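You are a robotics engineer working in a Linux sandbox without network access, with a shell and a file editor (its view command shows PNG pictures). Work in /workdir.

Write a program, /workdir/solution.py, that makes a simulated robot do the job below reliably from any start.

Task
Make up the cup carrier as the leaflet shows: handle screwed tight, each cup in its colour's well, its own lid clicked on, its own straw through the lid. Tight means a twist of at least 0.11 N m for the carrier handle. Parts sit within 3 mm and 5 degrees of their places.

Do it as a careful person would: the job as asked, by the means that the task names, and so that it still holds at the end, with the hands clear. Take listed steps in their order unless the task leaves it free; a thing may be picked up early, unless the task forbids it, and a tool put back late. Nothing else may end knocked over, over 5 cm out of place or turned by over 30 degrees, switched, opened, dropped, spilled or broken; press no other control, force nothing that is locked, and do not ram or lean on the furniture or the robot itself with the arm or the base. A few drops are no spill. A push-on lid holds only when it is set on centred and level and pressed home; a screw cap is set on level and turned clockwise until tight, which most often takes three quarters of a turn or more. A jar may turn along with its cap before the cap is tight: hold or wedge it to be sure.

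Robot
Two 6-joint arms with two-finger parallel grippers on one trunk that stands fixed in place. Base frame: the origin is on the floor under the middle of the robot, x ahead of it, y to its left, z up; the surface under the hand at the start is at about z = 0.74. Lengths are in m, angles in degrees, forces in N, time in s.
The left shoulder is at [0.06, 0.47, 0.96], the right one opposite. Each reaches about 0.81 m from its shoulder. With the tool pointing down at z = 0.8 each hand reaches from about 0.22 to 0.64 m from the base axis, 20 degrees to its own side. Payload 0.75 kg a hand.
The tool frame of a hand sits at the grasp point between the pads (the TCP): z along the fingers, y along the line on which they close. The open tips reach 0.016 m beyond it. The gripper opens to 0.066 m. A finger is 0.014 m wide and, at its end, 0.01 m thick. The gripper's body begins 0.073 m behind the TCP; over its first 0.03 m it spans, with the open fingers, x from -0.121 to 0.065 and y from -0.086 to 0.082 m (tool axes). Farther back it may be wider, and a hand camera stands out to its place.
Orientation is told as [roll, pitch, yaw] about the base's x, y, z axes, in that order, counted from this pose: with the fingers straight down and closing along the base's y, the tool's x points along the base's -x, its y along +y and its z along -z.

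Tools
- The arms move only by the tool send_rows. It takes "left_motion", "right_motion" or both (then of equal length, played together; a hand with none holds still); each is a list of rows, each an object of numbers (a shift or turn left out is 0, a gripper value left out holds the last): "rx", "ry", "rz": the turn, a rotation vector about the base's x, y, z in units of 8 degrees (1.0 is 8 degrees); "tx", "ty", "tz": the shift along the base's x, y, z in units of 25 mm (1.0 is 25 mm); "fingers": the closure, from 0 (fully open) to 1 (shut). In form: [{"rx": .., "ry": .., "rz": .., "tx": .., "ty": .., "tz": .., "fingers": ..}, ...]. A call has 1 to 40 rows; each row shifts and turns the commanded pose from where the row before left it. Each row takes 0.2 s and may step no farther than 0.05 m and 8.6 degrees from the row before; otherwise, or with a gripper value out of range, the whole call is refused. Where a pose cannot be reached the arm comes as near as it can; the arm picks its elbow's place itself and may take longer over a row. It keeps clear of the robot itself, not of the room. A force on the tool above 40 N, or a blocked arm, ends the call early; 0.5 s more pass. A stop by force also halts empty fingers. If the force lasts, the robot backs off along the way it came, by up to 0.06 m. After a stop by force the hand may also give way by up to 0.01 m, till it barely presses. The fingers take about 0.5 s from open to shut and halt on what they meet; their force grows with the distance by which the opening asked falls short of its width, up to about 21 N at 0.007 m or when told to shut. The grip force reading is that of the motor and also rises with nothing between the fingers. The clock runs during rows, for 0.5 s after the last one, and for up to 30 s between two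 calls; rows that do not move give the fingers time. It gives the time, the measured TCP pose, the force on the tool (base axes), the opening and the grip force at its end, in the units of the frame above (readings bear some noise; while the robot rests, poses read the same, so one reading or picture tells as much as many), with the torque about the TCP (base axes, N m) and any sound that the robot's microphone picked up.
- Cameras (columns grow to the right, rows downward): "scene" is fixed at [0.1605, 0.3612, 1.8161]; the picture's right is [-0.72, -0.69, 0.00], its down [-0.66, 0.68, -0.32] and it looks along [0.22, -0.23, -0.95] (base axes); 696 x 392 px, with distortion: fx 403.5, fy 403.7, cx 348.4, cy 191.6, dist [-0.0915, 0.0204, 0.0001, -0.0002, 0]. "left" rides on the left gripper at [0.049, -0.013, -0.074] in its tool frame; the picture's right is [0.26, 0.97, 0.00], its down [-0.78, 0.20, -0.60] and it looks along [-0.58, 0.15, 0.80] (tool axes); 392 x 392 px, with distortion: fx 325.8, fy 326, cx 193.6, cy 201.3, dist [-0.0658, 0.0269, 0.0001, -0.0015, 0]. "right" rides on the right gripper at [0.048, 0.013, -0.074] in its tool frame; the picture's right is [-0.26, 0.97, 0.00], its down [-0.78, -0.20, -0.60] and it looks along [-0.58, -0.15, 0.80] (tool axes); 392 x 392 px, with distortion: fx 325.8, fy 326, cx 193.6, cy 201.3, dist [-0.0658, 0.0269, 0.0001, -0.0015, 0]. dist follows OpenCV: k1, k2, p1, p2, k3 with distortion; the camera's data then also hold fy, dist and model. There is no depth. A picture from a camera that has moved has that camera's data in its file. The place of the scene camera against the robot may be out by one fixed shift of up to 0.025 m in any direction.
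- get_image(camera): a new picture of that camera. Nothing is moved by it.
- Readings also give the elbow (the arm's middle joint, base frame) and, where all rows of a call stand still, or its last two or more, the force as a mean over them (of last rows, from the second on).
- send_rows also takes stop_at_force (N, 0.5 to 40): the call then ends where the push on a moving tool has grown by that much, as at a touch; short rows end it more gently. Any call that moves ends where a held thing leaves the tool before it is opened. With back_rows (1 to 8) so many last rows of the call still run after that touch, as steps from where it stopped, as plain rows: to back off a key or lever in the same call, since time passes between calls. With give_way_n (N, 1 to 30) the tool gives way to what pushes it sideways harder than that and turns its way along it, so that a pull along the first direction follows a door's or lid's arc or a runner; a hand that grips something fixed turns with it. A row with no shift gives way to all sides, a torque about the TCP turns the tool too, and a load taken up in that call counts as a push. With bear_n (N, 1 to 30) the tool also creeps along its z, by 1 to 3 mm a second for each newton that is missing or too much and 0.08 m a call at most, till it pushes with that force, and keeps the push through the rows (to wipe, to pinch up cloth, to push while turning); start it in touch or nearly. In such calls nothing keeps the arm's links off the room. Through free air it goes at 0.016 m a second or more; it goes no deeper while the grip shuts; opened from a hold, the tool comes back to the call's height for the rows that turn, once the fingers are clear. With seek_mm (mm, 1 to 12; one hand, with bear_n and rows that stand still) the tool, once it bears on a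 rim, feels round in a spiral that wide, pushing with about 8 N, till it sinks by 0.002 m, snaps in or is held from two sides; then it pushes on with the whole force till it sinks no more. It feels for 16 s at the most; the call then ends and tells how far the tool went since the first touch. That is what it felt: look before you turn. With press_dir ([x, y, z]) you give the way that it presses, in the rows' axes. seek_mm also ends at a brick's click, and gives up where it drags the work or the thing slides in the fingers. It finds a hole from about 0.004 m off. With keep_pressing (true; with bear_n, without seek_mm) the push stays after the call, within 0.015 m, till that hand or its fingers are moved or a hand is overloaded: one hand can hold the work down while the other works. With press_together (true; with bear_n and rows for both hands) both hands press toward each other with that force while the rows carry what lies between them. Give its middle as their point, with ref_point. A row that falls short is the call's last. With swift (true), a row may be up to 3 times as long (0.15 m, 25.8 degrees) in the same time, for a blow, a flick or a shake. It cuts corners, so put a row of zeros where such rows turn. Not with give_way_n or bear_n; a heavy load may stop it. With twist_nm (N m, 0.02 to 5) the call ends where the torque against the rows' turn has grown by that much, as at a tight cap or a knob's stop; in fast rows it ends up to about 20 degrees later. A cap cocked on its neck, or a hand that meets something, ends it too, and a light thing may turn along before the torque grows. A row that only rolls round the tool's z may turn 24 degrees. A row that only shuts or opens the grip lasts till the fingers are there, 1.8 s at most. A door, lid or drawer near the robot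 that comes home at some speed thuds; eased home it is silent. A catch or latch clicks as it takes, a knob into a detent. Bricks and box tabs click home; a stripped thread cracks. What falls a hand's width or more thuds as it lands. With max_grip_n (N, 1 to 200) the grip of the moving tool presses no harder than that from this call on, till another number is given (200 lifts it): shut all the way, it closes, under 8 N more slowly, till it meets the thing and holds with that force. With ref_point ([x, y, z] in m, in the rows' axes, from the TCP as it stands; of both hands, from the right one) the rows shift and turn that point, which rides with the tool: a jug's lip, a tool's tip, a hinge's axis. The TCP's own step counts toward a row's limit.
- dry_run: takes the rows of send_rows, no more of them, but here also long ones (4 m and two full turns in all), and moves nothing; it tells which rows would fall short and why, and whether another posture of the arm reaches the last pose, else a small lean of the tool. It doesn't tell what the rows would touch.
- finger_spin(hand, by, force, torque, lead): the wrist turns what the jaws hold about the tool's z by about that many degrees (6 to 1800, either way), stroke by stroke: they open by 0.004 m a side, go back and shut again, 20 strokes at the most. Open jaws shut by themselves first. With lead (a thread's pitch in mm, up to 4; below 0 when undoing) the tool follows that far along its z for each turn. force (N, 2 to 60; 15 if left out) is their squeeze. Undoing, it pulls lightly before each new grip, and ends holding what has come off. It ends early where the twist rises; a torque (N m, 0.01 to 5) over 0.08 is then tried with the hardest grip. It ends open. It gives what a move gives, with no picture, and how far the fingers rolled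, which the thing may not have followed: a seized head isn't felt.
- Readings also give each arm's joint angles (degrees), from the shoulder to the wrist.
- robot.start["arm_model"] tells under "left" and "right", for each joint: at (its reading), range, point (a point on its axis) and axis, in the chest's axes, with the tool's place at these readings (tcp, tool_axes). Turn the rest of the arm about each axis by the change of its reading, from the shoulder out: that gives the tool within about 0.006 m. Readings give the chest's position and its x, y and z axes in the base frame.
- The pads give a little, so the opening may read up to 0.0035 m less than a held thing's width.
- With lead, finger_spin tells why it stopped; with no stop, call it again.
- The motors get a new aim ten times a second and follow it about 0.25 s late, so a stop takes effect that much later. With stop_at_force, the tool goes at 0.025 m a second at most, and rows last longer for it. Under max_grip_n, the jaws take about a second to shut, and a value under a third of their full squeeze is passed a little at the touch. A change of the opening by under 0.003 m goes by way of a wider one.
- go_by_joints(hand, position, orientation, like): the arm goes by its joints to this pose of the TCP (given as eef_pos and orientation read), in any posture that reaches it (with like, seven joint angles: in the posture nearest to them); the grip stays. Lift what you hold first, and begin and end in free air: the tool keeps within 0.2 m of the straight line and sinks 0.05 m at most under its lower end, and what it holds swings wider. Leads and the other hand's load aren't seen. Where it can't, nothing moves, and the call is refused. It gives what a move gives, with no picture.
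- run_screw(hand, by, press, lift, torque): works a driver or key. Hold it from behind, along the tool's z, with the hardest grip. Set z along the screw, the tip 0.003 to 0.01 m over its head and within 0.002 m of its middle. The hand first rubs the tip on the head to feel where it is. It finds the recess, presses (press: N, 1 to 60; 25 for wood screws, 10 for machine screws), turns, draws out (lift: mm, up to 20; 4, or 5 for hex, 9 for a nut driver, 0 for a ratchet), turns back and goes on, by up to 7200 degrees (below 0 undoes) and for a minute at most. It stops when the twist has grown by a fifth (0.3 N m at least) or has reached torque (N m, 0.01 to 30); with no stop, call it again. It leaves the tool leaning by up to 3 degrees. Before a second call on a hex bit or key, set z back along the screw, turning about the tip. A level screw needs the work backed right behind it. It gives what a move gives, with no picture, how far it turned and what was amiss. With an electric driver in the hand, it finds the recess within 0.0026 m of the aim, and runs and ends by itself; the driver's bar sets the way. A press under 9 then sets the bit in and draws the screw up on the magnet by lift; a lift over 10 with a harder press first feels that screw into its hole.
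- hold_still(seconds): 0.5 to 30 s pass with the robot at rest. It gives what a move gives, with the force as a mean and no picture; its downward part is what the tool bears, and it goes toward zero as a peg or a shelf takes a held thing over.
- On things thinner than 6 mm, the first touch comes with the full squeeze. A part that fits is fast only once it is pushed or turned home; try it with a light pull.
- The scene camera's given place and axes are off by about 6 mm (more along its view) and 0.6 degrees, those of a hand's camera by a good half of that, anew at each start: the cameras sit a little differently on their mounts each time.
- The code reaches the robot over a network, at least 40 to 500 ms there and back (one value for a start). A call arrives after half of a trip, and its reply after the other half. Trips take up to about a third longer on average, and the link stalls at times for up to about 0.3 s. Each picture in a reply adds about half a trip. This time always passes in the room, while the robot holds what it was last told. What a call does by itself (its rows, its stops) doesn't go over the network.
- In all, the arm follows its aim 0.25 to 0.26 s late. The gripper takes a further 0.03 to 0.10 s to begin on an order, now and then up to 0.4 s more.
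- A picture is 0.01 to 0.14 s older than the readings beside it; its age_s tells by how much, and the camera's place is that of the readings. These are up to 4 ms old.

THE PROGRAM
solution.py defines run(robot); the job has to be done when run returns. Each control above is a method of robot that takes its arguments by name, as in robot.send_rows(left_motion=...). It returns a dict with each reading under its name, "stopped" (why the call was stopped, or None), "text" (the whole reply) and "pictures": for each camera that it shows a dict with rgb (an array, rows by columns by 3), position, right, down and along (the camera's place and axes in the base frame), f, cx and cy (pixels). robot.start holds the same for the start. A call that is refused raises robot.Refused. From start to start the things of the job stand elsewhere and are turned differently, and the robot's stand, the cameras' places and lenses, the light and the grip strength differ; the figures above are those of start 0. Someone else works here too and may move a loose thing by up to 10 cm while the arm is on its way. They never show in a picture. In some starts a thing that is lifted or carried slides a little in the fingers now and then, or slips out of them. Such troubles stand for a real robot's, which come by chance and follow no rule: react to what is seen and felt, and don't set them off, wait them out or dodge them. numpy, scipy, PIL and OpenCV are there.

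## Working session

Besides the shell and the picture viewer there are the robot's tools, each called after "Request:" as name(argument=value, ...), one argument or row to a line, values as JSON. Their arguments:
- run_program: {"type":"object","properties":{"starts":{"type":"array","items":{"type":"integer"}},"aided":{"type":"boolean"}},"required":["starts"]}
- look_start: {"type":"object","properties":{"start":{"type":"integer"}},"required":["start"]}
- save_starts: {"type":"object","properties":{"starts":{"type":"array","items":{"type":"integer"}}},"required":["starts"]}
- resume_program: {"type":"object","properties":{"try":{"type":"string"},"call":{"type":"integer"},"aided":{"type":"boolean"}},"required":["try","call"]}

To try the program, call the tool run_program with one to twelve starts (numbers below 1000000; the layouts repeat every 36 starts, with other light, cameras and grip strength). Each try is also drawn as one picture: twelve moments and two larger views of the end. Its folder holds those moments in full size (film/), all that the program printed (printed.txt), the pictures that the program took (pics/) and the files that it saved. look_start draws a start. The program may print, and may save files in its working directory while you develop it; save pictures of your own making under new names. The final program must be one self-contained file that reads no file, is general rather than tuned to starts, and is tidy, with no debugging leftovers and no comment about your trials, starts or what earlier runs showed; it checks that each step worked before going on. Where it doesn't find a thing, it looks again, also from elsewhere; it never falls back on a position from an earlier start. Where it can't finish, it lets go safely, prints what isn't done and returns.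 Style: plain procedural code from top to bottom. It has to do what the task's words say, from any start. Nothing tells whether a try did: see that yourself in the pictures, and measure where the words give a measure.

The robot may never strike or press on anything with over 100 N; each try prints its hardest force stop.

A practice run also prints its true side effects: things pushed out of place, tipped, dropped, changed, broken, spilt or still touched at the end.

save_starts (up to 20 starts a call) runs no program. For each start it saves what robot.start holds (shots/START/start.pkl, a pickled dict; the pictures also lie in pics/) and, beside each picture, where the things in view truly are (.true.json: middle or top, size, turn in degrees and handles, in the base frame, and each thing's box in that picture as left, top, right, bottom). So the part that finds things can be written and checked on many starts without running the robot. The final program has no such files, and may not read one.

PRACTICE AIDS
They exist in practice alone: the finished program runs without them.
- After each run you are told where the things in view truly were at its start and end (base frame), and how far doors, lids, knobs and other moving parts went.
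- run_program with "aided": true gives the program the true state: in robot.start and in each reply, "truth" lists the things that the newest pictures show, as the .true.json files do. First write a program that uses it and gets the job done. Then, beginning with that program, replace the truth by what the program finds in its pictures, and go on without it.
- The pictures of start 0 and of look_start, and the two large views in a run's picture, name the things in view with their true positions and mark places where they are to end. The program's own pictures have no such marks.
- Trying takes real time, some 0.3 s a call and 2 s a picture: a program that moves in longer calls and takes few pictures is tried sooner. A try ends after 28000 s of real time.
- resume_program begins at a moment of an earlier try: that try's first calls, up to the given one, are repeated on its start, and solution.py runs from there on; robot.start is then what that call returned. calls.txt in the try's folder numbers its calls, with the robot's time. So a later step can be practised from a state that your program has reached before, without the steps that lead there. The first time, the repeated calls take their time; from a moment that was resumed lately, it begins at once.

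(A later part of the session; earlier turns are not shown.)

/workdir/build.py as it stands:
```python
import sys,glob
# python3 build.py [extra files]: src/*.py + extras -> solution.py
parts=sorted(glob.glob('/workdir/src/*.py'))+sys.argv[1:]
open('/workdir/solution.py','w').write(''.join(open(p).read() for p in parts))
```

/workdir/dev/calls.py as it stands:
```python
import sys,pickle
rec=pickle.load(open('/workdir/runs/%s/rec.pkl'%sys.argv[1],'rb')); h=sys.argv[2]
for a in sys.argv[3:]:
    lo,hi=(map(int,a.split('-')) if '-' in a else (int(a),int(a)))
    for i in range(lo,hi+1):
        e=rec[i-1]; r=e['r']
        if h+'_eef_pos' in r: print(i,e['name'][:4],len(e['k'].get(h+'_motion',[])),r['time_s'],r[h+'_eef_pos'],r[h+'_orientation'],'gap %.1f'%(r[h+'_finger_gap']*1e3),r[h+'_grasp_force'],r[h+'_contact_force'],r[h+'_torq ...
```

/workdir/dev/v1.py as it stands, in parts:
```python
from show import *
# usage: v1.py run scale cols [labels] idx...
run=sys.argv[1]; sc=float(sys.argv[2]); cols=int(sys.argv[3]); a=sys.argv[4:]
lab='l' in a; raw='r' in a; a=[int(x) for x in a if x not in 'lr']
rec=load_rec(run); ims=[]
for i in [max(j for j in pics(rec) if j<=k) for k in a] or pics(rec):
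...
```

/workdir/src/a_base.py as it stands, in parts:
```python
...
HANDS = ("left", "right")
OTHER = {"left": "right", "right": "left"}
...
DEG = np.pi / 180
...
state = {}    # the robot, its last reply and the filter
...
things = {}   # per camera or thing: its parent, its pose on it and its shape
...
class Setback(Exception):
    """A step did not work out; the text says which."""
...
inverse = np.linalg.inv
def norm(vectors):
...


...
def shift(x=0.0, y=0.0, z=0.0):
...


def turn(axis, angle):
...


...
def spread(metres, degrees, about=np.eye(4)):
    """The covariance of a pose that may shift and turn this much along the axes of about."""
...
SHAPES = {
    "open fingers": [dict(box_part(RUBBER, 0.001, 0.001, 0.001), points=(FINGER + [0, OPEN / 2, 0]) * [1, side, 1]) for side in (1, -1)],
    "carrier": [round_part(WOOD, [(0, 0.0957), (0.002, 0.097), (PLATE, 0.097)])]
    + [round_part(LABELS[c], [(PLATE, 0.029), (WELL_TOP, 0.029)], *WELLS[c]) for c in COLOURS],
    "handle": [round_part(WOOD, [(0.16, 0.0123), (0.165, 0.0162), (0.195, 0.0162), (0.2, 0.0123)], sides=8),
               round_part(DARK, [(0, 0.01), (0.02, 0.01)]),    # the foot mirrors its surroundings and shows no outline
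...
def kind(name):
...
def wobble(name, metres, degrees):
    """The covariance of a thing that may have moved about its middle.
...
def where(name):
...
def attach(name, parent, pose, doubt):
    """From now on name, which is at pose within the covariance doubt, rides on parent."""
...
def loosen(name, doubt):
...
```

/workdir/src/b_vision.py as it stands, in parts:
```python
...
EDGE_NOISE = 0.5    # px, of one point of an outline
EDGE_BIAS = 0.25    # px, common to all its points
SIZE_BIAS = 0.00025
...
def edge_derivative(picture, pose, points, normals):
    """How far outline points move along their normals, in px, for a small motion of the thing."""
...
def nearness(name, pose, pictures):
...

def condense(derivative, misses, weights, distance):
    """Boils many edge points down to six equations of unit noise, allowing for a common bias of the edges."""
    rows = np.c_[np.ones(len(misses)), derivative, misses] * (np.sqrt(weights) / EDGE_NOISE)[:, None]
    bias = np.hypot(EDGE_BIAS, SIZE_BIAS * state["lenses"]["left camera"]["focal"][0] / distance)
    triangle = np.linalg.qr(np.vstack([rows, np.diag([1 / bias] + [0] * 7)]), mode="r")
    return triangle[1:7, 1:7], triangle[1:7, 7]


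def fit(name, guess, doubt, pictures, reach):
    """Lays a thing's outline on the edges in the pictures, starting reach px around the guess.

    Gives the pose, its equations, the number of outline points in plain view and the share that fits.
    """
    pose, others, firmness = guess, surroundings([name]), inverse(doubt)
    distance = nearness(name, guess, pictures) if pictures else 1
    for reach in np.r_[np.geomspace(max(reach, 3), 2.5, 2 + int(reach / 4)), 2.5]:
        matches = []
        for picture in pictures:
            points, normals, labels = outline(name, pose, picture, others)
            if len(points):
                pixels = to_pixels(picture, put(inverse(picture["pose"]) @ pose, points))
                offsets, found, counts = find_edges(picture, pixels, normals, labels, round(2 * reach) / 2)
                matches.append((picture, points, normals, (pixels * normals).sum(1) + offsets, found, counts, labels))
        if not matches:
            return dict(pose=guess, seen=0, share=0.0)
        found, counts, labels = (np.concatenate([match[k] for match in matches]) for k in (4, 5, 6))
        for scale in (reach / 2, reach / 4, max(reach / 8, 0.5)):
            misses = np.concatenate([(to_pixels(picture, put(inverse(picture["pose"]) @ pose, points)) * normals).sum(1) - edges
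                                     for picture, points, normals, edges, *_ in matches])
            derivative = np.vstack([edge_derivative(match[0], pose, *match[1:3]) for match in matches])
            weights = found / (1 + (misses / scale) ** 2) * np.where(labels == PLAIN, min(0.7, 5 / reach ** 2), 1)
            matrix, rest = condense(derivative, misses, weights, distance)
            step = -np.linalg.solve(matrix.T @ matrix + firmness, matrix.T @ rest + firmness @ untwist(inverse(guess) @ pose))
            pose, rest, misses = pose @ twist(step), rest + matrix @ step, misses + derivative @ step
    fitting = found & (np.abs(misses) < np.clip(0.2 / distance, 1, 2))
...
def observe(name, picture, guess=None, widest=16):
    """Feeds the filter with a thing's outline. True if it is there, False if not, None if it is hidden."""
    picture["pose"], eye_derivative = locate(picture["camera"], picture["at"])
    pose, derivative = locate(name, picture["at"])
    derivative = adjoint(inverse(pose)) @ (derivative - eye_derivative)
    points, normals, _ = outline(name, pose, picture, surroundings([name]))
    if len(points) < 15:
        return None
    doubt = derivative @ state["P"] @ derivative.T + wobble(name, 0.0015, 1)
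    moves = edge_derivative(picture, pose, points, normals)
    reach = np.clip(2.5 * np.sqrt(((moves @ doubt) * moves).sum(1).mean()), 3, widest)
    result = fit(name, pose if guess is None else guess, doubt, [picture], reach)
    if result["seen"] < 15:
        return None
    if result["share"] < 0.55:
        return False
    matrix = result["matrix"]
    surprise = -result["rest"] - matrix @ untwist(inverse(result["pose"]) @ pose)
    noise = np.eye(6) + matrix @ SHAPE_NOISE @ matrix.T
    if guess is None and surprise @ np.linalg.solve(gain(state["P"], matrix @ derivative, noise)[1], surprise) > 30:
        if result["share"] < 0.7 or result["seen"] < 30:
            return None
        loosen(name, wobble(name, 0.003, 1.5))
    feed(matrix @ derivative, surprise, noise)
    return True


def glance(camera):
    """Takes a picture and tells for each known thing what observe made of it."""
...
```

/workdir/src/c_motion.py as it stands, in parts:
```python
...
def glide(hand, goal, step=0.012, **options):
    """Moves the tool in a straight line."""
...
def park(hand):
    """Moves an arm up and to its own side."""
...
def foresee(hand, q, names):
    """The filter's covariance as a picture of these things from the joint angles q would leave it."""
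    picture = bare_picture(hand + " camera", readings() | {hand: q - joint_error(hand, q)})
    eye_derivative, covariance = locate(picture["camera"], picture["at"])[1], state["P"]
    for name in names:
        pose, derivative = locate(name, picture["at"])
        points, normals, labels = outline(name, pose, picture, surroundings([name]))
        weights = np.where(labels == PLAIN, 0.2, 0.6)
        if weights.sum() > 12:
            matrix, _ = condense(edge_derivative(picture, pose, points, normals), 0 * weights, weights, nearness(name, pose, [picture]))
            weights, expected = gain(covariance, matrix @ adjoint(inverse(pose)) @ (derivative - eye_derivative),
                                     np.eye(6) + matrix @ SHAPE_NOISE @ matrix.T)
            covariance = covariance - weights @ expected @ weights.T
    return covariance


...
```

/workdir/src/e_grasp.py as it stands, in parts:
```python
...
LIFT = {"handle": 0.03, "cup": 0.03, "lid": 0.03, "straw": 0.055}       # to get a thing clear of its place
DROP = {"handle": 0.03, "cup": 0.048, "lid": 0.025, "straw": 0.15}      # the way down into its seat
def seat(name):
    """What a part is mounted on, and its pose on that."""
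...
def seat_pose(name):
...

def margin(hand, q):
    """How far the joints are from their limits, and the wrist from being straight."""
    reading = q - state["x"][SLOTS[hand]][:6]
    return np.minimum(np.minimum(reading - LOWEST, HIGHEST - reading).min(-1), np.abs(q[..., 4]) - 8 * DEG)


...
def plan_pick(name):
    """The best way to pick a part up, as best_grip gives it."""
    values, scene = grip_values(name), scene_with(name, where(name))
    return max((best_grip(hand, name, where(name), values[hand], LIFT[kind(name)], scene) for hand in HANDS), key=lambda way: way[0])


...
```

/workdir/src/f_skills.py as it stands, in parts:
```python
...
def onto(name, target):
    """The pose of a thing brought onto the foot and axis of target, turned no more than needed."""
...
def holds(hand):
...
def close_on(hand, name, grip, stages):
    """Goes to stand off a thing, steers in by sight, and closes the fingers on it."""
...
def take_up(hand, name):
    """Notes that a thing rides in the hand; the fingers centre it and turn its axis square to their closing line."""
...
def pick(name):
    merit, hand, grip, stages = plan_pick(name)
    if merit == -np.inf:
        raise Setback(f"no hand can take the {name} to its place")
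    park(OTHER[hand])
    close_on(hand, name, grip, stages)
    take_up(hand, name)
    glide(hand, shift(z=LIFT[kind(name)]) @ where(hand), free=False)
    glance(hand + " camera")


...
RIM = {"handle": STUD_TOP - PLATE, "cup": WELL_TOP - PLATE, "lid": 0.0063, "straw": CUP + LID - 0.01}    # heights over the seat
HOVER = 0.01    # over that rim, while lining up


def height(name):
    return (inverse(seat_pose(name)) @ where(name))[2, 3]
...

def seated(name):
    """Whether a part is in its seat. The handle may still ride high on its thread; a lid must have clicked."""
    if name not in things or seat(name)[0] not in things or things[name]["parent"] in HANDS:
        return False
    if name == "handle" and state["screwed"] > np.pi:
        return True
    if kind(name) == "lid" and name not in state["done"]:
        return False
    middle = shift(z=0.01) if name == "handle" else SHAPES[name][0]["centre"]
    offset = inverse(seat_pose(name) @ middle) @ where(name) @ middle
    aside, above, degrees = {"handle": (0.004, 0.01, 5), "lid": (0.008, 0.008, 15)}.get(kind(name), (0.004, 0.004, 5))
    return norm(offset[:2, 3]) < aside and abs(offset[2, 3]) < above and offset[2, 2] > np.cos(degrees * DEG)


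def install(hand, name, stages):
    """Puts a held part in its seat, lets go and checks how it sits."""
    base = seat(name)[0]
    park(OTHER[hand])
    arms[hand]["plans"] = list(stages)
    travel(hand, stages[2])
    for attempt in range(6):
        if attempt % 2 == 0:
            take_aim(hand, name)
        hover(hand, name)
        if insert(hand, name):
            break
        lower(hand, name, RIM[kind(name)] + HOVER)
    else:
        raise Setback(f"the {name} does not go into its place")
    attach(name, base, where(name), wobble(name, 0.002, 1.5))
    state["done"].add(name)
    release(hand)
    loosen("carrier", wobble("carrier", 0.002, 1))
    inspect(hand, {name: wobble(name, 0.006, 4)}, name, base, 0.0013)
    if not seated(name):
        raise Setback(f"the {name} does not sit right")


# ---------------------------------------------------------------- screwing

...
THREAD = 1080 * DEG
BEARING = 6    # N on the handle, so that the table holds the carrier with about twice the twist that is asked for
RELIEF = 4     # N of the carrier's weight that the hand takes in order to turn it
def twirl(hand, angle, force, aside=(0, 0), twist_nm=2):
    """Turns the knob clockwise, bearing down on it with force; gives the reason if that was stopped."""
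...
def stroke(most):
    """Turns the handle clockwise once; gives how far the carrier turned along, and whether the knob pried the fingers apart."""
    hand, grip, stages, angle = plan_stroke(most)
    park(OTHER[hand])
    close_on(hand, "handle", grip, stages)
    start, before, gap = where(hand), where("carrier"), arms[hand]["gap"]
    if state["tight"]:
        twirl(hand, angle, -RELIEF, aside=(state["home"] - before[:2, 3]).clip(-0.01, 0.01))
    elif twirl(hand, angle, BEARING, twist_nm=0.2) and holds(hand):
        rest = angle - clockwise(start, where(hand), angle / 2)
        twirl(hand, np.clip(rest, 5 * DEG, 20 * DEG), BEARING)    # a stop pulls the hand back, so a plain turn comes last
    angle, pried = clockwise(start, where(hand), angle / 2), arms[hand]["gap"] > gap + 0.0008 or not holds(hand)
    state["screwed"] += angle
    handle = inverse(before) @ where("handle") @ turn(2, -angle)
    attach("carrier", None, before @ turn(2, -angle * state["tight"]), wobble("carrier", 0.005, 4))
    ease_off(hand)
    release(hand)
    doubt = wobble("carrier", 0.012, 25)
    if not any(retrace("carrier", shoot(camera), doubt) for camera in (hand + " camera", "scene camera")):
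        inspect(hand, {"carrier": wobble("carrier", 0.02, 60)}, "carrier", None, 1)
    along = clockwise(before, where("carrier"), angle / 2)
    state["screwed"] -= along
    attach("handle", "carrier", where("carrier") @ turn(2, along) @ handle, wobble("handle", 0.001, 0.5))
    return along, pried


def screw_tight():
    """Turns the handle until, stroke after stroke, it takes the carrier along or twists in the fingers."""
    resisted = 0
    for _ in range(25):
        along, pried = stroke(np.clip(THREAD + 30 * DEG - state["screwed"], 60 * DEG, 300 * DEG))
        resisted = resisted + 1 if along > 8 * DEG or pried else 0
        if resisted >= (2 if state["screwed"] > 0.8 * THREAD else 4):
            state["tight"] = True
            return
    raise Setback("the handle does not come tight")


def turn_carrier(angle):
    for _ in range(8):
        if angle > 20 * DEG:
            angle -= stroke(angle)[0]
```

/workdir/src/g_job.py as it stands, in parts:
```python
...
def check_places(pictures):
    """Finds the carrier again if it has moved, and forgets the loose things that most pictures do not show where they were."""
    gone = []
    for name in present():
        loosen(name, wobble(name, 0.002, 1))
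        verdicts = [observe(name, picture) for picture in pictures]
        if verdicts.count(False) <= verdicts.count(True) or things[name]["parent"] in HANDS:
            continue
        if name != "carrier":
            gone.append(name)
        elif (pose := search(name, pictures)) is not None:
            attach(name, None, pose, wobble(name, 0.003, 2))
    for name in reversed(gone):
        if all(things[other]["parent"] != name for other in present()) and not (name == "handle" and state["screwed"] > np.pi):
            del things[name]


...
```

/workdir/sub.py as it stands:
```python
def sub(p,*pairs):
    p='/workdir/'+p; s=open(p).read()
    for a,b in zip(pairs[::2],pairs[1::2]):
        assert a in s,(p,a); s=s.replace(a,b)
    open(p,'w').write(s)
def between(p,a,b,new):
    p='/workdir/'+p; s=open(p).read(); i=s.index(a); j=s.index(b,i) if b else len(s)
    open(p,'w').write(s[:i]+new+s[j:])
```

View /workdir/v/a.png

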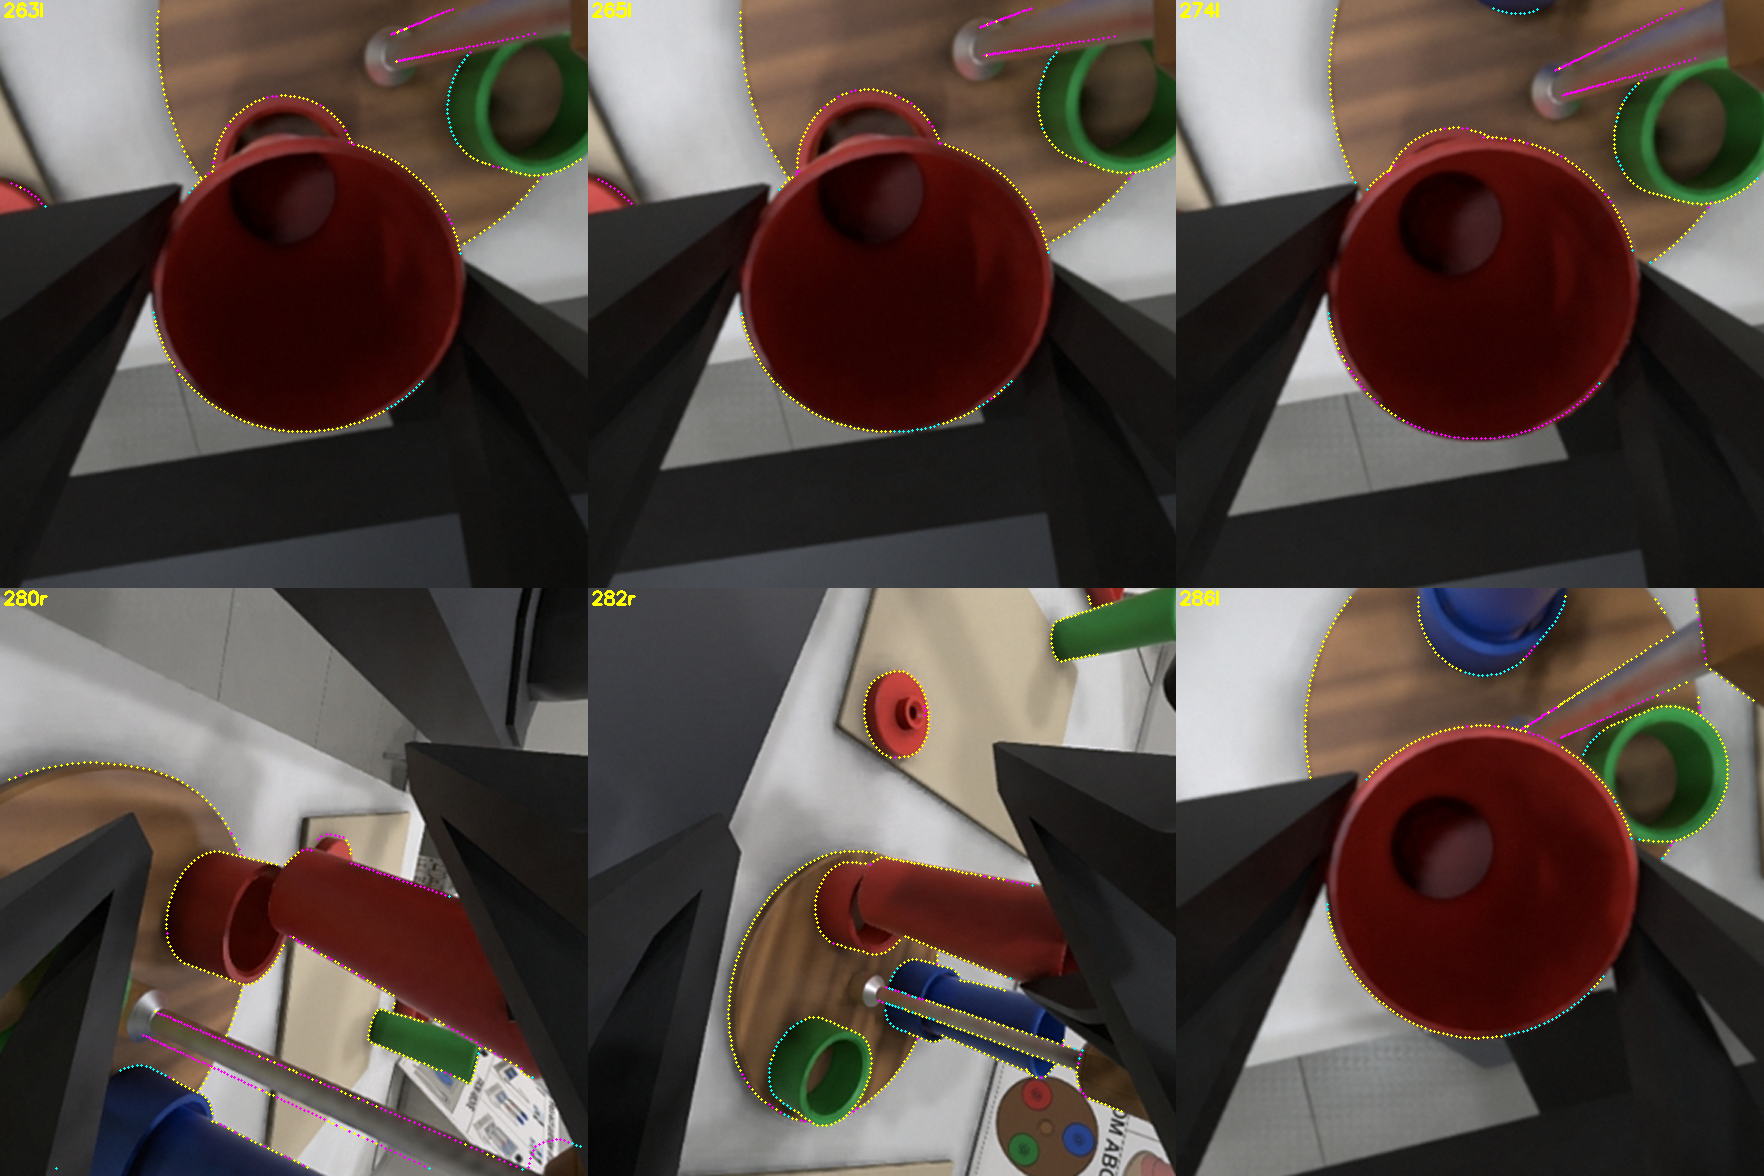

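```bash
cd /workdir; grep "before easing" runs/025_start62/log.txt | head -11| cut -c1-150; python3 dev/calls.py 025_start62 left 207-210 221-224| cut -c1-150; python3 - <<'E'
from sub import *
p='src/b_vision.py'
between(p,'def condense(','def fit(','''def condense(derivative, normals, misses, weights, distance):
    """Boils many edge points down to six equations of unit noise; all of them may lie too far out, or on an oval."""
    x, y = normals.T
    rows = np.c_[np.ones(len(misses)), x * x - y * y, 2 * x * y, derivative, misses] * (np.sqrt(weights) / EDGE_NOISE)[:, None]
    bias = np.hypot(EDGE_BIAS, SIZE_BIAS * state["lenses"]["left camera"]["focal"][0] / distance) * np.array([1, 0.6, 0.6])
    triangle = np.linalg.qr(np.vstack([rows, np.diag(np.r_[1 / bias, np.zeros(7)])]), mode="r")
    return triangle[3:9, 3:9], triangle[3:9, 9]


''')
sub(p,'''        found, counts, labels = (np.concatenate([match[k] for match in matches]) for k in (4, 5, 6))
''','''        outward, found, counts, labels = (np.concatenate([match[k] for match in matches]) for k in (2, 4, 5, 6))
''','condense(derivative, misses, weights, distance)','condense(derivative, outward, misses, weights, distance)')
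sub('src/c_motion.py','''            matrix, _ = condense(edge_derivative(picture, pose, points, normals), 0 * weights, weights, nearness(name, pose, [picture]))
''','''            moves = edge_derivative(picture, pose, points, normals)
            matrix, _ = condense(moves, normals, 0 * weights, weights, nearness(name, pose, [picture]))
''')
p='src/f_skills.py'
between(p,'def seated(name):','def install(','''def seated(name):
    """Whether a part is in its seat. The handle may still ride high on its thread; a lid must have clicked."""
    if name not in things or seat(name)[0] not in things or things[name]["parent"] in HANDS:
        return False
    if kind(name) == "lid" and name not in state["done"]:
        return False
    if name == "handle" and state["screwed"] > np.pi:
        return True
    middle = shift(z=0.01) if name == "handle" else SHAPES[name][0]["centre"]
    offset = inverse(seat_pose(name) @ middle) @ where(name) @ middle
    aside, degrees = (0.004, 4) if kind(name) == "straw" else (0.007, 8)    # only a straw has room to stand a little wrong
    return norm(offset[:2, 3]) < aside and abs(offset[2, 3]) < 0.011 and offset[2, 2] > np.cos(degrees * DEG)


def fasten(name):
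    """Notes that a part sits in its seat, within the play that it has there."""
    metres, degrees = PLAY[kind(name)]
    doubt = spread(np.array(metres), np.array([degrees, degrees, 15 * (name == "handle")]), shift(z=RIM[kind(name)]))
    attach(name, seat(name)[0], onto(name, seat_pose(name) @ shift(z=0.002 * (name == "handle"))), doubt)


''')
sub(p,'''        raise Setback(f"the {name} does not sit right")
''','''        raise Setback(f"the {name} does not sit right")
    fasten(name)
    glance(OTHER[hand] + " camera")
''','''HOVER = 0.01    # over that rim, while lining up
''','''HOVER = 0.01    # over that rim, while lining up
PLAY = {"handle": ([0.0005, 0.0005, 0.002], 0.5), "cup": ([0.001, 0.001, 0.0007], 0.4),
        "lid": ([0.0003, 0.0003, 0.0007], 0.3), "straw": ([0.0005, 0.0005, 0.001], 2.5)}    # in the seat: m and degrees
''','''    attach("handle", "carrier", where("carrier") @ turn(2, along) @ handle, wobble("handle", 0.001, 0.5))
''','''    attach("handle", "carrier", where("carrier") @ turn(2, along) @ handle, 0)
    fasten("handle")
''','np.clip(rest, 5 * DEG, 20 * DEG)','np.clip(rest, 5 * DEG, 16 * DEG)',
'''    glide(hand, shift(z=LIFT[kind(name)]) @ where(hand), free=False)
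''','''    glide(hand, shift(z=rise) @ where(hand), free=False)
''','''    park(OTHER[hand])
    close_on(hand, name, grip, stages)
    take_up(hand, name)
''','''    rise = lift_for(name)
    park(OTHER[hand])
    close_on(hand, name, grip, stages)
    take_up(hand, name)
''')
sub('src/e_grasp.py','''def margin(hand, q):''','''def lift_for(name):
    """How far a part has to rise to come clear of where it is."""
    return (DROP if norm((where(name) - seat_pose(name))[:2, 3]) < 0.03 else LIFT)[kind(name)]


def margin(hand, q):''','''where(name), values[hand], LIFT[kind(name)], scene)''','''where(name), values[hand], lift_for(name), scene)''')
sub('src/g_job.py','''        loosen(name, wobble(name, 0.002, 1))
        verdicts''','''        if name in state["done"]:
            fasten(name)
        else:
            loosen(name, wobble(name, 0.002, 1))
        verdicts''')
E
sed -n '/^def look_again/,/^# ----/p' src/g_job.py
```

```text
[78 248s] =  before easing right gap 30.5 grip 33.5 F [7.2, 10.3, 7.5] T [0.02, 0.45, 0.15]
[100 300s] =  before easing left gap 28.9 grip 33.3 F [1.5, -3.6, 1.8] T [0.3, 0.04, -0.03]
[116 329s] =  before easing left gap 29.0 grip 33.0 F [-0.4, 0.4, 8.1] T [-0.28, 0.04, 0.04]
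[132 374s] =  before easing left gap 28.6 grip 32.8 F [4.6, -6.9, 7.4] T [0.62, 0.37, 0.02]
[146 405s] =  before easing left gap 28.9 grip 33.5 F [-1.1, 2.0, 5.8] T [-0.18, -0.2, 0.0]
[161 430s] =  before easing left gap 29.3 grip 33.1 F [-5.3, 7.1, 2.0] T [-0.71, -0.67, -0.05]
[175 469s] =  before easing left gap 28.8 grip 33.0 F [4.5, -5.5, 8.5] T [0.35, 0.08, -0.01]
[192 500s] =  before easing left gap 28.9 grip 32.5 F [1.8, -0.7, 7.8] T [-0.29, -0.07, -0.01]
[209 528s] =  before easing left gap 30.1 grip 33.1 F [4.8, -5.6, 9.8] T [0.22, 0.4, 0.81]
[222 550s] =  before easing left gap 0.1 grip 19.2 F [0.7, -3.1, 1.0] T [0.27, 0.06, -0.01]
[242 593s] =  before easing left gap 49.9 grip 32.7 F [5.1, -3.9, 4.4] T [-0.06, 0.31, -0.01]
207 send 2 515.8 [0.3617, 0.1238, 0.9397] [0.6, -0.6, 78.6] gap 28.9 32.7 [-3.8, 5.7, 0.0] [-0.14, -0.02, -0.02]  
208 send 20 519.6 [0.3646, 0.1211, 0.939] [1.0, 0.8, 13.5] gap 29.2 33.3 [1.4, -1.3, 0.8] [-0.07, 0.06, -0.1]  STOP
209 send 7 521.6 [0.3664, 0.1212, 0.9387] [0.8, 1.1, 6.4] gap 30.1 33.1 [4.8, -5.6, 9.8] [0.22, 0.4, 0.81]  
210 send 1 522.4 [0.3664, 0.1211, 0.9388] [0.8, 1.1, 6.5] gap 30.2 32.9 [-3.3, 3.3, 0.2] [-0.06, 0.0, -0.07]  
221 send 2 541.1 [0.3624, 0.1166, 0.9341] [0.1, 1.1, -83.3] gap 30.3 33.2 [5.0, -6.9, 0.1] [0.19, 0.2, 0.05]  
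222 send 17 545.2 [0.3419, 0.1065, 0.9352] [-0.6, -0.9, -137.9] gap 0.1 19.2 [0.7, -3.1, 1.0] [0.27, 0.06, -0.01]  STOP
223 send 1 546.0 [0.3414, 0.1062, 0.9352] [-0.6, -1.0, -137.8] gap 0.1 18.9 [-1.1, -2.5, 3.1] [0.13, -0.05, 0.0]  
224 send 2 547.4 [0.3446, 0.1086, 0.9352] [-0.6, -0.6, -137.5] gap 56.6 0.0 [-1.7, 2.2, -1.3] [-0.22, -0.11, 0.01]  
def look_again(spot):
    """Looks round spot, then ever wider until all parts are found, and notes which of them are in place."""
    hands = [hand for hand in HANDS if not load(hand)]
    for hand in hands:
        park(hand)
    keep_out["unknown"] = block((0.2, 2), (-2, 2), TABLE + 0.21)
    pictures = []
    try:
        for radius, count in ((0.08, 2), (0.2, 3), (0.4, 5)):
            spots = chance.normal([*spot[:2], TABLE + 0.05], [radius / 2, radius, 0.04], (100, 3)).clip((0.25, -0.55, TABLE), (0.8, 0.8, 1))
            for hand in hands:
                look_around(hand, spots, pictures, count)
                park(hand)
            pictures.append(shoot("scene camera"))
            check_places(pictures)
            take_stock(["tray"] + PARTS, pictures)
            if all(name in things for name in PARTS):
                break
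    finally:
        del keep_out["unknown"]
    note_rack()
    state["done"] = {name for name in PARTS if seated(name)}
    for name in PARTS:
        parent = seat(name)[0] if name in state["done"] else None
        if name in things and things[name]["parent"] not in (parent, *HANDS):
            attach(name, parent, where(name), wobble(name, 0.002, 1.5))


# ---------------------------------------------------------------- the job
```

```bash
cd /workdir; python3 - <<'E'
from sub import *
p='src/f_skills.py'
between(p,'''    elif twirl(hand, angle, BEARING, twist_nm=0.2)''','''    angle, pried =''','''    elif state["screwed"] + angle < THREAD - 30 * DEG:
        twirl(hand, angle, BEARING)
    elif twirl(hand, angle, BEARING, twist_nm=0.2) and holds(hand):
        twirl(hand, 13 * DEG, BEARING)    # a stop pulls the hand back, so a plain turn comes last
''')
between(p,'def screw_tight():','def turn_carrier','''def screw_tight():
    """Turns the handle until it takes the carrier along or twists in the fingers; again and again if that comes early."""
    resisted = 0
    for _ in range(25):
        run_in = THREAD - 60 * DEG - state["screwed"]
        along, pried = stroke(min(run_in, 300 * DEG) if run_in > 45 * DEG else 135 * DEG)
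        resisted = resisted + 1 if along > 8 * DEG or pried else 0
        if resisted >= (1 if state["screwed"] > THREAD - 20 * DEG else 3):
            state["tight"] = True
            return
    raise Setback("the handle does not come tight")


''')
sub(p,'BEARING = 6    # N on the handle, so that the table holds the carrier with about twice the twist that is asked for','BEARING = 5    # N on the handle, so that the table holds the carrier with well over the twist that is asked for')
E
python3 build.py dev/wrap.py exp/x8.py; python3 -c "import solution"
```

```text
(no output)
```

Request:
run_program(
  starts=[47,54],
  aided=true,
)

```text
start 47: the program ran to its end; ended at 1297 s after 505 calls; force stops 0; side effects: none; picture: runs/026_start47/film.png
truly, at the start (base frame, m): cup carrier middle [0.481, 0.236, 0.763], turned -83.0 degrees; juice cup middle [0.631, 0.537, 0.807], turned -76.0 degrees; cup straw middle [0.489, -0.025, 0.835], turned -91.0 degrees; juice cup middle [0.497, 0.547, 0.807], turned 4.0 degrees; cup straw middle [0.581, 0.039, 0.835], turned -91.0 degrees; juice cup middle [0.525, 0.641, 0.799], turned -39.0 degrees; cup straw middle [0.491, 0.045, 0.835], turned -91.0 degrees; carrier handle middle [0.546, 0.039, 0.848], turned 85.0 degrees; cup lid middle [0.318, 0.49, 0.759], turned 73.0 degrees; cup lid middle [0.353, -0.055, 0.759], turned -91.0 degrees; cup lid middle [0.417, -0.163, 0.756], turned 71.0 degrees; lid board middle [0.479, -0.03, 0.764], turned -91.0 degrees; cup board middle [0.473, 0.501, 0.744], turned -92.0 degrees
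truly, at the end (base frame, m): cup carrier middle [0.476, 0.239, 0.763], turned -91.0 degrees; juice cup middle [0.446, 0.294, 0.813], turned 126.0 degrees; cup straw middle [0.448, 0.293, 0.846], turned -159.0 degrees; juice cup middle [0.445, 0.185, 0.813], turned -58.0 degrees; cup straw middle [0.446, 0.185, 0.846], turned -36.0 degrees; juice cup middle [0.539, 0.238, 0.813], turned -73.0 degrees; cup straw middle [0.54, 0.237, 0.846], turned -170.0 degrees; carrier handle middle [0.476, 0.239, 0.854], turned 150.0 degrees; cup lid middle [0.446, 0.294, 0.876], turned 126.0 degrees; cup lid middle [0.445, 0.185, 0.876], turned 29.0 degrees; cup lid middle [0.539, 0.238, 0.876], turned 58.0 degrees; cup board middle [0.473, 0.501, 0.744], turned -92.0 degrees
The carrier is made up.

start 54: the program ran to its end; ended at 2500 s after 820 calls; force stops 0; side effects: none; picture: runs/026_start54/film.png
truly, at the start (base frame, m): cup carrier middle [0.442, 0.194, 0.763], turned -99.0 degrees; juice cup middle [0.399, 0.636, 0.778], turned -25.0 degrees; cup straw middle [0.426, -0.074, 0.835], turned -92.0 degrees; juice cup middle [0.657, 0.453, 0.763], turned -78.0 degrees; cup straw middle [0.518, -0.012, 0.835], turned -92.0 degrees; juice cup middle [0.501, 0.553, 0.807], turned 97.0 degrees; cup straw middle [0.428, -0.004, 0.835], turned -92.0 degrees; carrier handle middle [0.411, -0.163, 0.848], turned 157.0 degrees; cup lid middle [0.295, 0.373, 0.759], turned -61.0 degrees; cup lid middle [0.579, -0.098, 0.758], turned -27.0 degrees; cup lid middle [0.281, -0.088, 0.759], turned 12.0 degrees; lid board middle [0.416, -0.078, 0.764], turned -92.0 degrees; cup board middle [0.417, 0.444, 0.744], turned -91.0 degrees; carrier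 leaflet middle [0.695, 0.17, 0.873], turned -91.0 degrees
truly, at the end (base frame, m): cup carrier middle [0.435, 0.198, 0.763], turned -111.0 degrees; juice cup middle [0.425, 0.26, 0.813], turned 82.0 degrees; cup straw middle [0.426, 0.259, 0.846], turned -165.0 degrees; juice cup middle [0.388, 0.159, 0.813], turned 54.0 degrees; cup straw middle [0.388, 0.16, 0.845], turned -42.0 degrees; juice cup middle [0.493, 0.176, 0.813], turned 1.0 degrees; cup straw middle [0.494, 0.246, 0.758], turned -33.0 degrees; carrier handle middle [0.435, 0.198, 0.854], turned 102.0 degrees; cup lid middle [0.425, 0.26, 0.876], turned 66.0 degrees; cup lid middle [0.388, 0.159, 0.876], turned 17.0 degrees; cup lid middle [0.493, 0.176, 0.876], turned -37.0 degrees; cup board middle [0.417, 0.444, 0.744], turned -91.0 degrees
Setback: the handle is not where it should be
Setback: the blue cup is not where it was
Setback: the blue cup is not where it was
Setback: the blue cup is not where it was
Setback: the blue cup is not where it was
Setback: the blue cup is not where it was
Setback: the blue cup is not where it was
Setback: the blue straw is not where it should be
Setback: no hand can take the blue straw to its place
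Setback: no hand can take the blue straw to its place
Setback: no hand can take the blue straw to its place
Setback: no hand can take the blue straw to its place
Setback: no hand can take the blue straw to its place
Setback: no hand can take the blue straw to its place
Setback: no hand can take the blue straw to its place
Setback: no hand can take the blue straw to its place
Not done: blue straw
```

```bash
cd /workdir; cat > dev/sum.sh <<'E'
#!/bin/bash
# short digest of a run's log
grep "==\|HEARD\|STOP\|ARMPRESS\|Error" /workdir/runs/$1/log.txt | grep -v "plan_stroke\|plan_step 0 " | sed -e 's/ in [a-z]* *[a-z]*: / /' -e 's/== //' -e 's/; the commanded.*//' -e 's/  */ /g' -e 's/ yaw.*//' | cut -c1-${2:-110}
E
chmod +x dev/sum.sh; dev/sum.sh 026_start54 | grep -v "hover\|lower 0.0"
```

```text
[59 199s] survey missing []
[68 229s] close_on left handle h181 t-60 gap 30.5 q [ -56. 50. 55. -48. 24. -124.]
[79 256s] lower 5.5: 11.2 handle [-0.5 2.7 24.7] tilt 0.6
[80 258s] lower 2.5: 10.9 handle [-1.4 4.7 24.4] tilt 1.0
[81 260s] lower 24.5: 23.6 handle [ 0.3 -0.1 37.1] tilt 0.2
[84 265s] lower 5.5: 10.5 handle [-0.7 2.2 24. ] tilt 0.7
[85 268s] lower 2.5: 10.3 handle [-2.2 4. 23.8] tilt 1.1
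[87 271s] press 10.2 handle [-1.3 1.4 23.7] tilt 0.2
[90 276s] SETBACK in install the handle is not where it should be
[103 335s] look_again missing [] done 0
[110 357s] close_on left handle h110 t90 gap 9.2 q [-16. 42. 86. -17. 44. -47.]
[127 401s] lower 5.5: 16.1 handle [ 3.5 -0.5 29.6] tilt 1.4
[128 403s] lower 2.5: 15.8 handle [ 3.9 0.3 29.3] tilt 1.3
[129 405s] lower 24.5: 23.7 handle [ 0.1 -2.6 37.2] tilt 0.4
[133 412s] lower 5.5: 16.0 handle [ 2.2 0.5 29.5] tilt 1.1
[134 415s] lower 2.5: 15.7 handle [ 2.5 0.9 29.2] tilt 1.1
[135 417s] lower 24.5: 23.7 handle [ 0.2 -2. 37.2] tilt 0.1
[143 434s] lower 5.5: 7.0 handle [ 0.3 -1.8 20.5] tilt 0.2
[145 437s] press 7.0 handle [-0.5 -1.9 20.5] tilt 0.4
[153 452s] install DONE handle [ 0. 0. 15.5] tilt 0.1 | [443.4 194.6 857. ] err [ 1.4 0.6 -1. ] tilt 0.3/0
[171 496s] stroke along -0 pried 0 total 270 handle [ 0. 0. 15.5] tilt 0.0 | [441.9 194.6 763.3] err [-0.1 0.6
[186 533s] stroke along 0 pried 0 total 540 handle [ 0. 0. 15.5] tilt 0.0 | [441.3 194.2 763. ] err [ 0.3 0.2 
[204 577s] stroke along -1 pried 0 total 811 handle [ 0. -0. 15.5] tilt 0.0 | [439.3 197. 762.9] err [ 0.3 1. 
[220 616s] stroke along 1 pried 0 total 1019 handle [-0. 0. 15.5] tilt 0.0 | [437.2 195.2 762.9] err [ 1.2 -0.
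[231 639s] STOP stopped in row 12 (left hand): the torque grew by the amount asked
[236 648s] stroke along 0 pried 0 total 1074 handle [ 0. 0. 15.5] tilt 0.0 | [436.9 197.6 762.8] err [ 0.9 1.6
[249 667s] STOP stopped in row 7 (left hand): the torque grew by the amount asked
[254 677s] stroke along 11 pried 0 total 1094 handle [-0. 0. 15.5] tilt 0.0 | [435.9 199.3 762.9] err [ 0.9 1.
[264 697s] close_on left red cup h111 t-45 gap 50.8 q [ 43. 36. 93. -20. 71. 138.]
[275 740s] lower 23.5: 22.5 red cup [-55.3 -30.3 36. ] tilt 0.2
[285 761s] install DONE red cup [-54. -30.2 14.2] tilt 0.2 | [425.4 261.1 814. ] err [-0.6 2.1 1. ] tilt 0.5/0
[294 779s] SETBACK in close_on the blue cup is not where it was
[306 815s] look_again missing [] done 2
[311 830s] SETBACK in close_on the blue cup is not where it was
[324 866s] look_again missing [] done 2
[332 884s] close_on left blue cup h110 t0 gap 50.5 q [11. 26. 92. 0. 62. 35.]
[341 913s] put_down [327.2 15.3 808.4] err [-3.8 1.3 1.4] tilt 4.8/0
[346 925s] SETBACK in close_on the blue cup is not where it was
[358 970s] look_again missing [] done 2
[363 984s] SETBACK in close_on the blue cup is not where it was
[375 1029s] look_again missing [] done 2
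[382 1047s] SETBACK in close_on the blue cup is not where it was
[395 1092s] look_again missing [] done 2
[403 1110s] SETBACK in close_on the blue cup is not where it was
[417 1163s] look_again missing [] done 2
[429 1186s] close_on left blue cup h110 t0 gap 50.8 q [-59. 42. 63. -0. 75. 1.]
[443 1230s] lower 23.5: 22.9 blue cup [-1.6 61.4 36.4] tilt 0.1
[453 1250s] install DONE blue cup [-0.1 62.1 14.3] tilt 0.3 | [491.1 177.7 814.1] err [-0.9 1.7 1.1] tilt 0.2/
[464 1281s] close_on left green cup h26 t-120 gap 43.4 q [ 1. 40. 97. -40. 11. -145.]
[475 1328s] close_on right green cup h87 t-60 gap 48.0 q [ 44. 11. 90. -2. 43. -39.]
[478 1338s] hand_over [ 451.8 -80.1 1016.8] err [ 0.8 -1.1 3.8] tilt 88.1/88
[486 1369s] lower 23.5: 21.5 green cup [ 56.5 -32.2 35. ] tilt 0.6
[496 1389s] install DONE green cup [ 54.1 -31.2 14.1] tilt 0.4 | [387.1 158.4 813.9] err [ 1.1 -0.6 0.9] tilt 
[506 1413s] close_on left red lid h24 t-20 gap 20.9 q [-20. 21. 126. -3. 53. -5.]
[516 1451s] lower 1.0: 1.4 red lid [ 0.1 -0.3 113.1] tilt 0.2
[517 1455s] HEARD snap
[518 1457s] press -0.4 red lid [ -0.3 -3.5 111.3] tilt 1.4
[526 1476s] install DONE red lid [ -0. 0. 111.8] tilt 0.1 | [420.4 260.1 877.5] err [-4.6 0.1 1.5] tilt 1.5/0
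[539 1509s] close_on left blue lid h24 t-30 gap 21.0 q [ -64. 46. 80. -27. 28. -138.]
[556 1566s] HEARD snap
[556 1566s] lower 1.0: 1.0 blue lid [ -0.3 0.4 112.7] tilt 0.3
[558 1571s] press -1.0 blue lid [ 1.7 3.9 110.7] tilt 3.1
[566 1590s] install DONE blue lid [ 0.1 -0.1 111.5] tilt 0.2 | [491. 176.7 877.6] err [-2. 0.7 1.6] tilt 0.5/0
[575 1618s] close_on right green lid h24 t50 gap 19.3 q [ 27. 52. 73. 58. 30. -66.]
[586 1659s] lower 1.0: 0.7 green lid [ 0.6 0.7 112.4] tilt 0.1
[587 1663s] HEARD snap
[588 1664s] press -1.7 green lid [ 3.2 0. 110. ] tilt 1.7
[596 1682s] install DONE green lid [ -0. 0. 111.9] tilt 0.2 | [388.1 160.1 877.5] err [1.1 1.1 1.5] tilt 0.4/0
[607 1708s] close_on left red straw h160 t-45 gap 6.7 q [-63. 42. 65. 37. 41. 124.]
[623 1765s] lower 121.0: 121.7 red straw [-0.6 -0.3 13.7] tilt 0.3
[633 1790s] install DONE red straw [ -1. -3. -108.] tilt 1.3 | [424. 260.1 845.4] err [-3. 1.1 -0.6] tilt 1.4/
[649 1822s] close_on left blue straw h160 t-60 gap 6.6 q [-66. 35. 87. 78. 46. 72.]
[664 1875s] lower 121.0: 118.9 blue straw [-1.6 0.2 10.9] tilt 0.5
[677 1911s] SETBACK in install the blue straw is not where it should be
[706 2012s] look_again missing [] done 8
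[715 2036s] close_on left green straw h160 t-45 gap 6.6 q [-52. 43. 64. 34. 37. 130.]
[728 2077s] lower 121.0: 120.3 green straw [ 1.2 -1. 12.3] tilt 0.3
[738 2105s] install DONE green straw [ 1.2 0.5 -106.2] tilt 0.5 | [388.5 161.3 847.7] err [0.5 1.3 2.7] tilt 0
[738 2110s] SETBACK in plan_step no hand can take the blue straw to its place
[751 2156s] look_again missing [] done 9
[751 2160s] SETBACK in plan_step no hand can take the blue straw to its place
[763 2205s] look_again missing [] done 9
[763 2210s] SETBACK in plan_step no hand can take the blue straw to its place
[775 2259s] look_again missing [] done 9
[775 2265s] SETBACK in plan_step no hand can take the blue straw to its place
[787 2313s] look_again missing [] done 9
[787 2319s] SETBACK in plan_step no hand can take the blue straw to its place
[798 2362s] look_again missing [] done 9
[798 2368s] SETBACK in plan_step no hand can take the blue straw to its place
[809 2407s] look_again missing [] done 9
[809 2413s] SETBACK in plan_step no hand can take the blue straw to its place
[820 2447s] look_again missing [] done 9
[820 2452s] SETBACK in plan_step no hand can take the blue straw to its place
```

```bash
cd /workdir; sed -n '/^\[68 /,/^\[90 /p' runs/026_start54/log.txt | grep "handle\|carrier" | cut -c1-130 | head -40; python3 build.py; cd dev;  python3 v1.py 026_start54 1.3 4 69 74 76 78 83 294 311 346
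```

```text
[68 229s] == close_on left handle h181 t-60 gap 30.5 q [ -56.   50.   55.  -48.   24. -124.]
[70 232s]     obs left  handle True 0.91/82 [ 412.5 -160.4  875.5] err [2.5 1.6 0.5] tilt 0.8/0 yaw 157.0 age 0
[73 245s]     obs left  carrier True 0.99/78 [442.1 195.1 763.3] err [0.1 1.1 0.3] tilt 0.3/0 yaw -99.0 age 0
[73 245s]     obs left  handle True 0.83/58 [440.5 198.  881.6] err [-2.5  1.   0.6] tilt 0.8/1 yaw -84.0 age 0
[75 248s]     obs left  carrier True 0.96/82 [442.1 194.8 763.3] err [0.1 0.8 0.3] tilt 0.2/0 yaw -99.0 age 0
[75 249s]     obs left  handle True 0.85/55 [441.6 194.  874. ] err [-3.4 -0.  -3. ] tilt 3.5/2 yaw -84.0 age 0
[78 253s]     obs left  carrier True 0.99/84 [442.2 194.7 763.3] err [0.2 0.7 0.3] tilt 0.2/0 yaw -99.0 age 0
[78 253s]     obs left  handle True 0.88/56 [441.5 196.3 877.7] err [-3.5  0.3 -3.3] tilt 0.9/4 yaw -84.0 age 0
[78 253s] == hover handle in carrier: [-0.5 -2.2 37.4] tilt 0.7 q [-59.  25.  96.  65.  78.  60.]
[79 256s] == lower 5.5: 11.2 handle in carrier: [-0.5  2.7 24.7] tilt 0.6
[80 258s] == lower 2.5: 10.9 handle in carrier: [-1.4  4.7 24.4] tilt 1.0
[81 260s] == lower 24.5: 23.6 handle in carrier: [ 0.3 -0.1 37.1] tilt 0.2
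[83 263s]     obs left  carrier True 0.99/76 [442.4 194.6 763.4] err [0.4 0.6 0.4] tilt 0.2/0 yaw -99.0 age 0
[83 263s]     obs left  handle True 0.83/53 [443.1 195.1 877.1] err [-0.9  0.1 -3.9] tilt 0.4/4 yaw -84.0 age 0
[83 263s] == hover handle in carrier: [ 0.2  0.7 36.7] tilt 0.2 q [-59.  25.  97.  67.  78.  60.]
[84 265s] == lower 5.5: 10.5 handle in carrier: [-0.7  2.2 24. ] tilt 0.7
[85 268s] == lower 2.5: 10.3 handle in carrier: [-2.2  4.  23.8] tilt 1.1
[87 271s] == press 10.2 handle in carrier: [-1.3  1.4 23.7] tilt 0.2
[90 276s]     obs left  handle False 0.09/105 [444.  195.8 864.1] err [ -0.    0.8 -16.9] tilt 0.1/4 yaw -84.0 age 7
```

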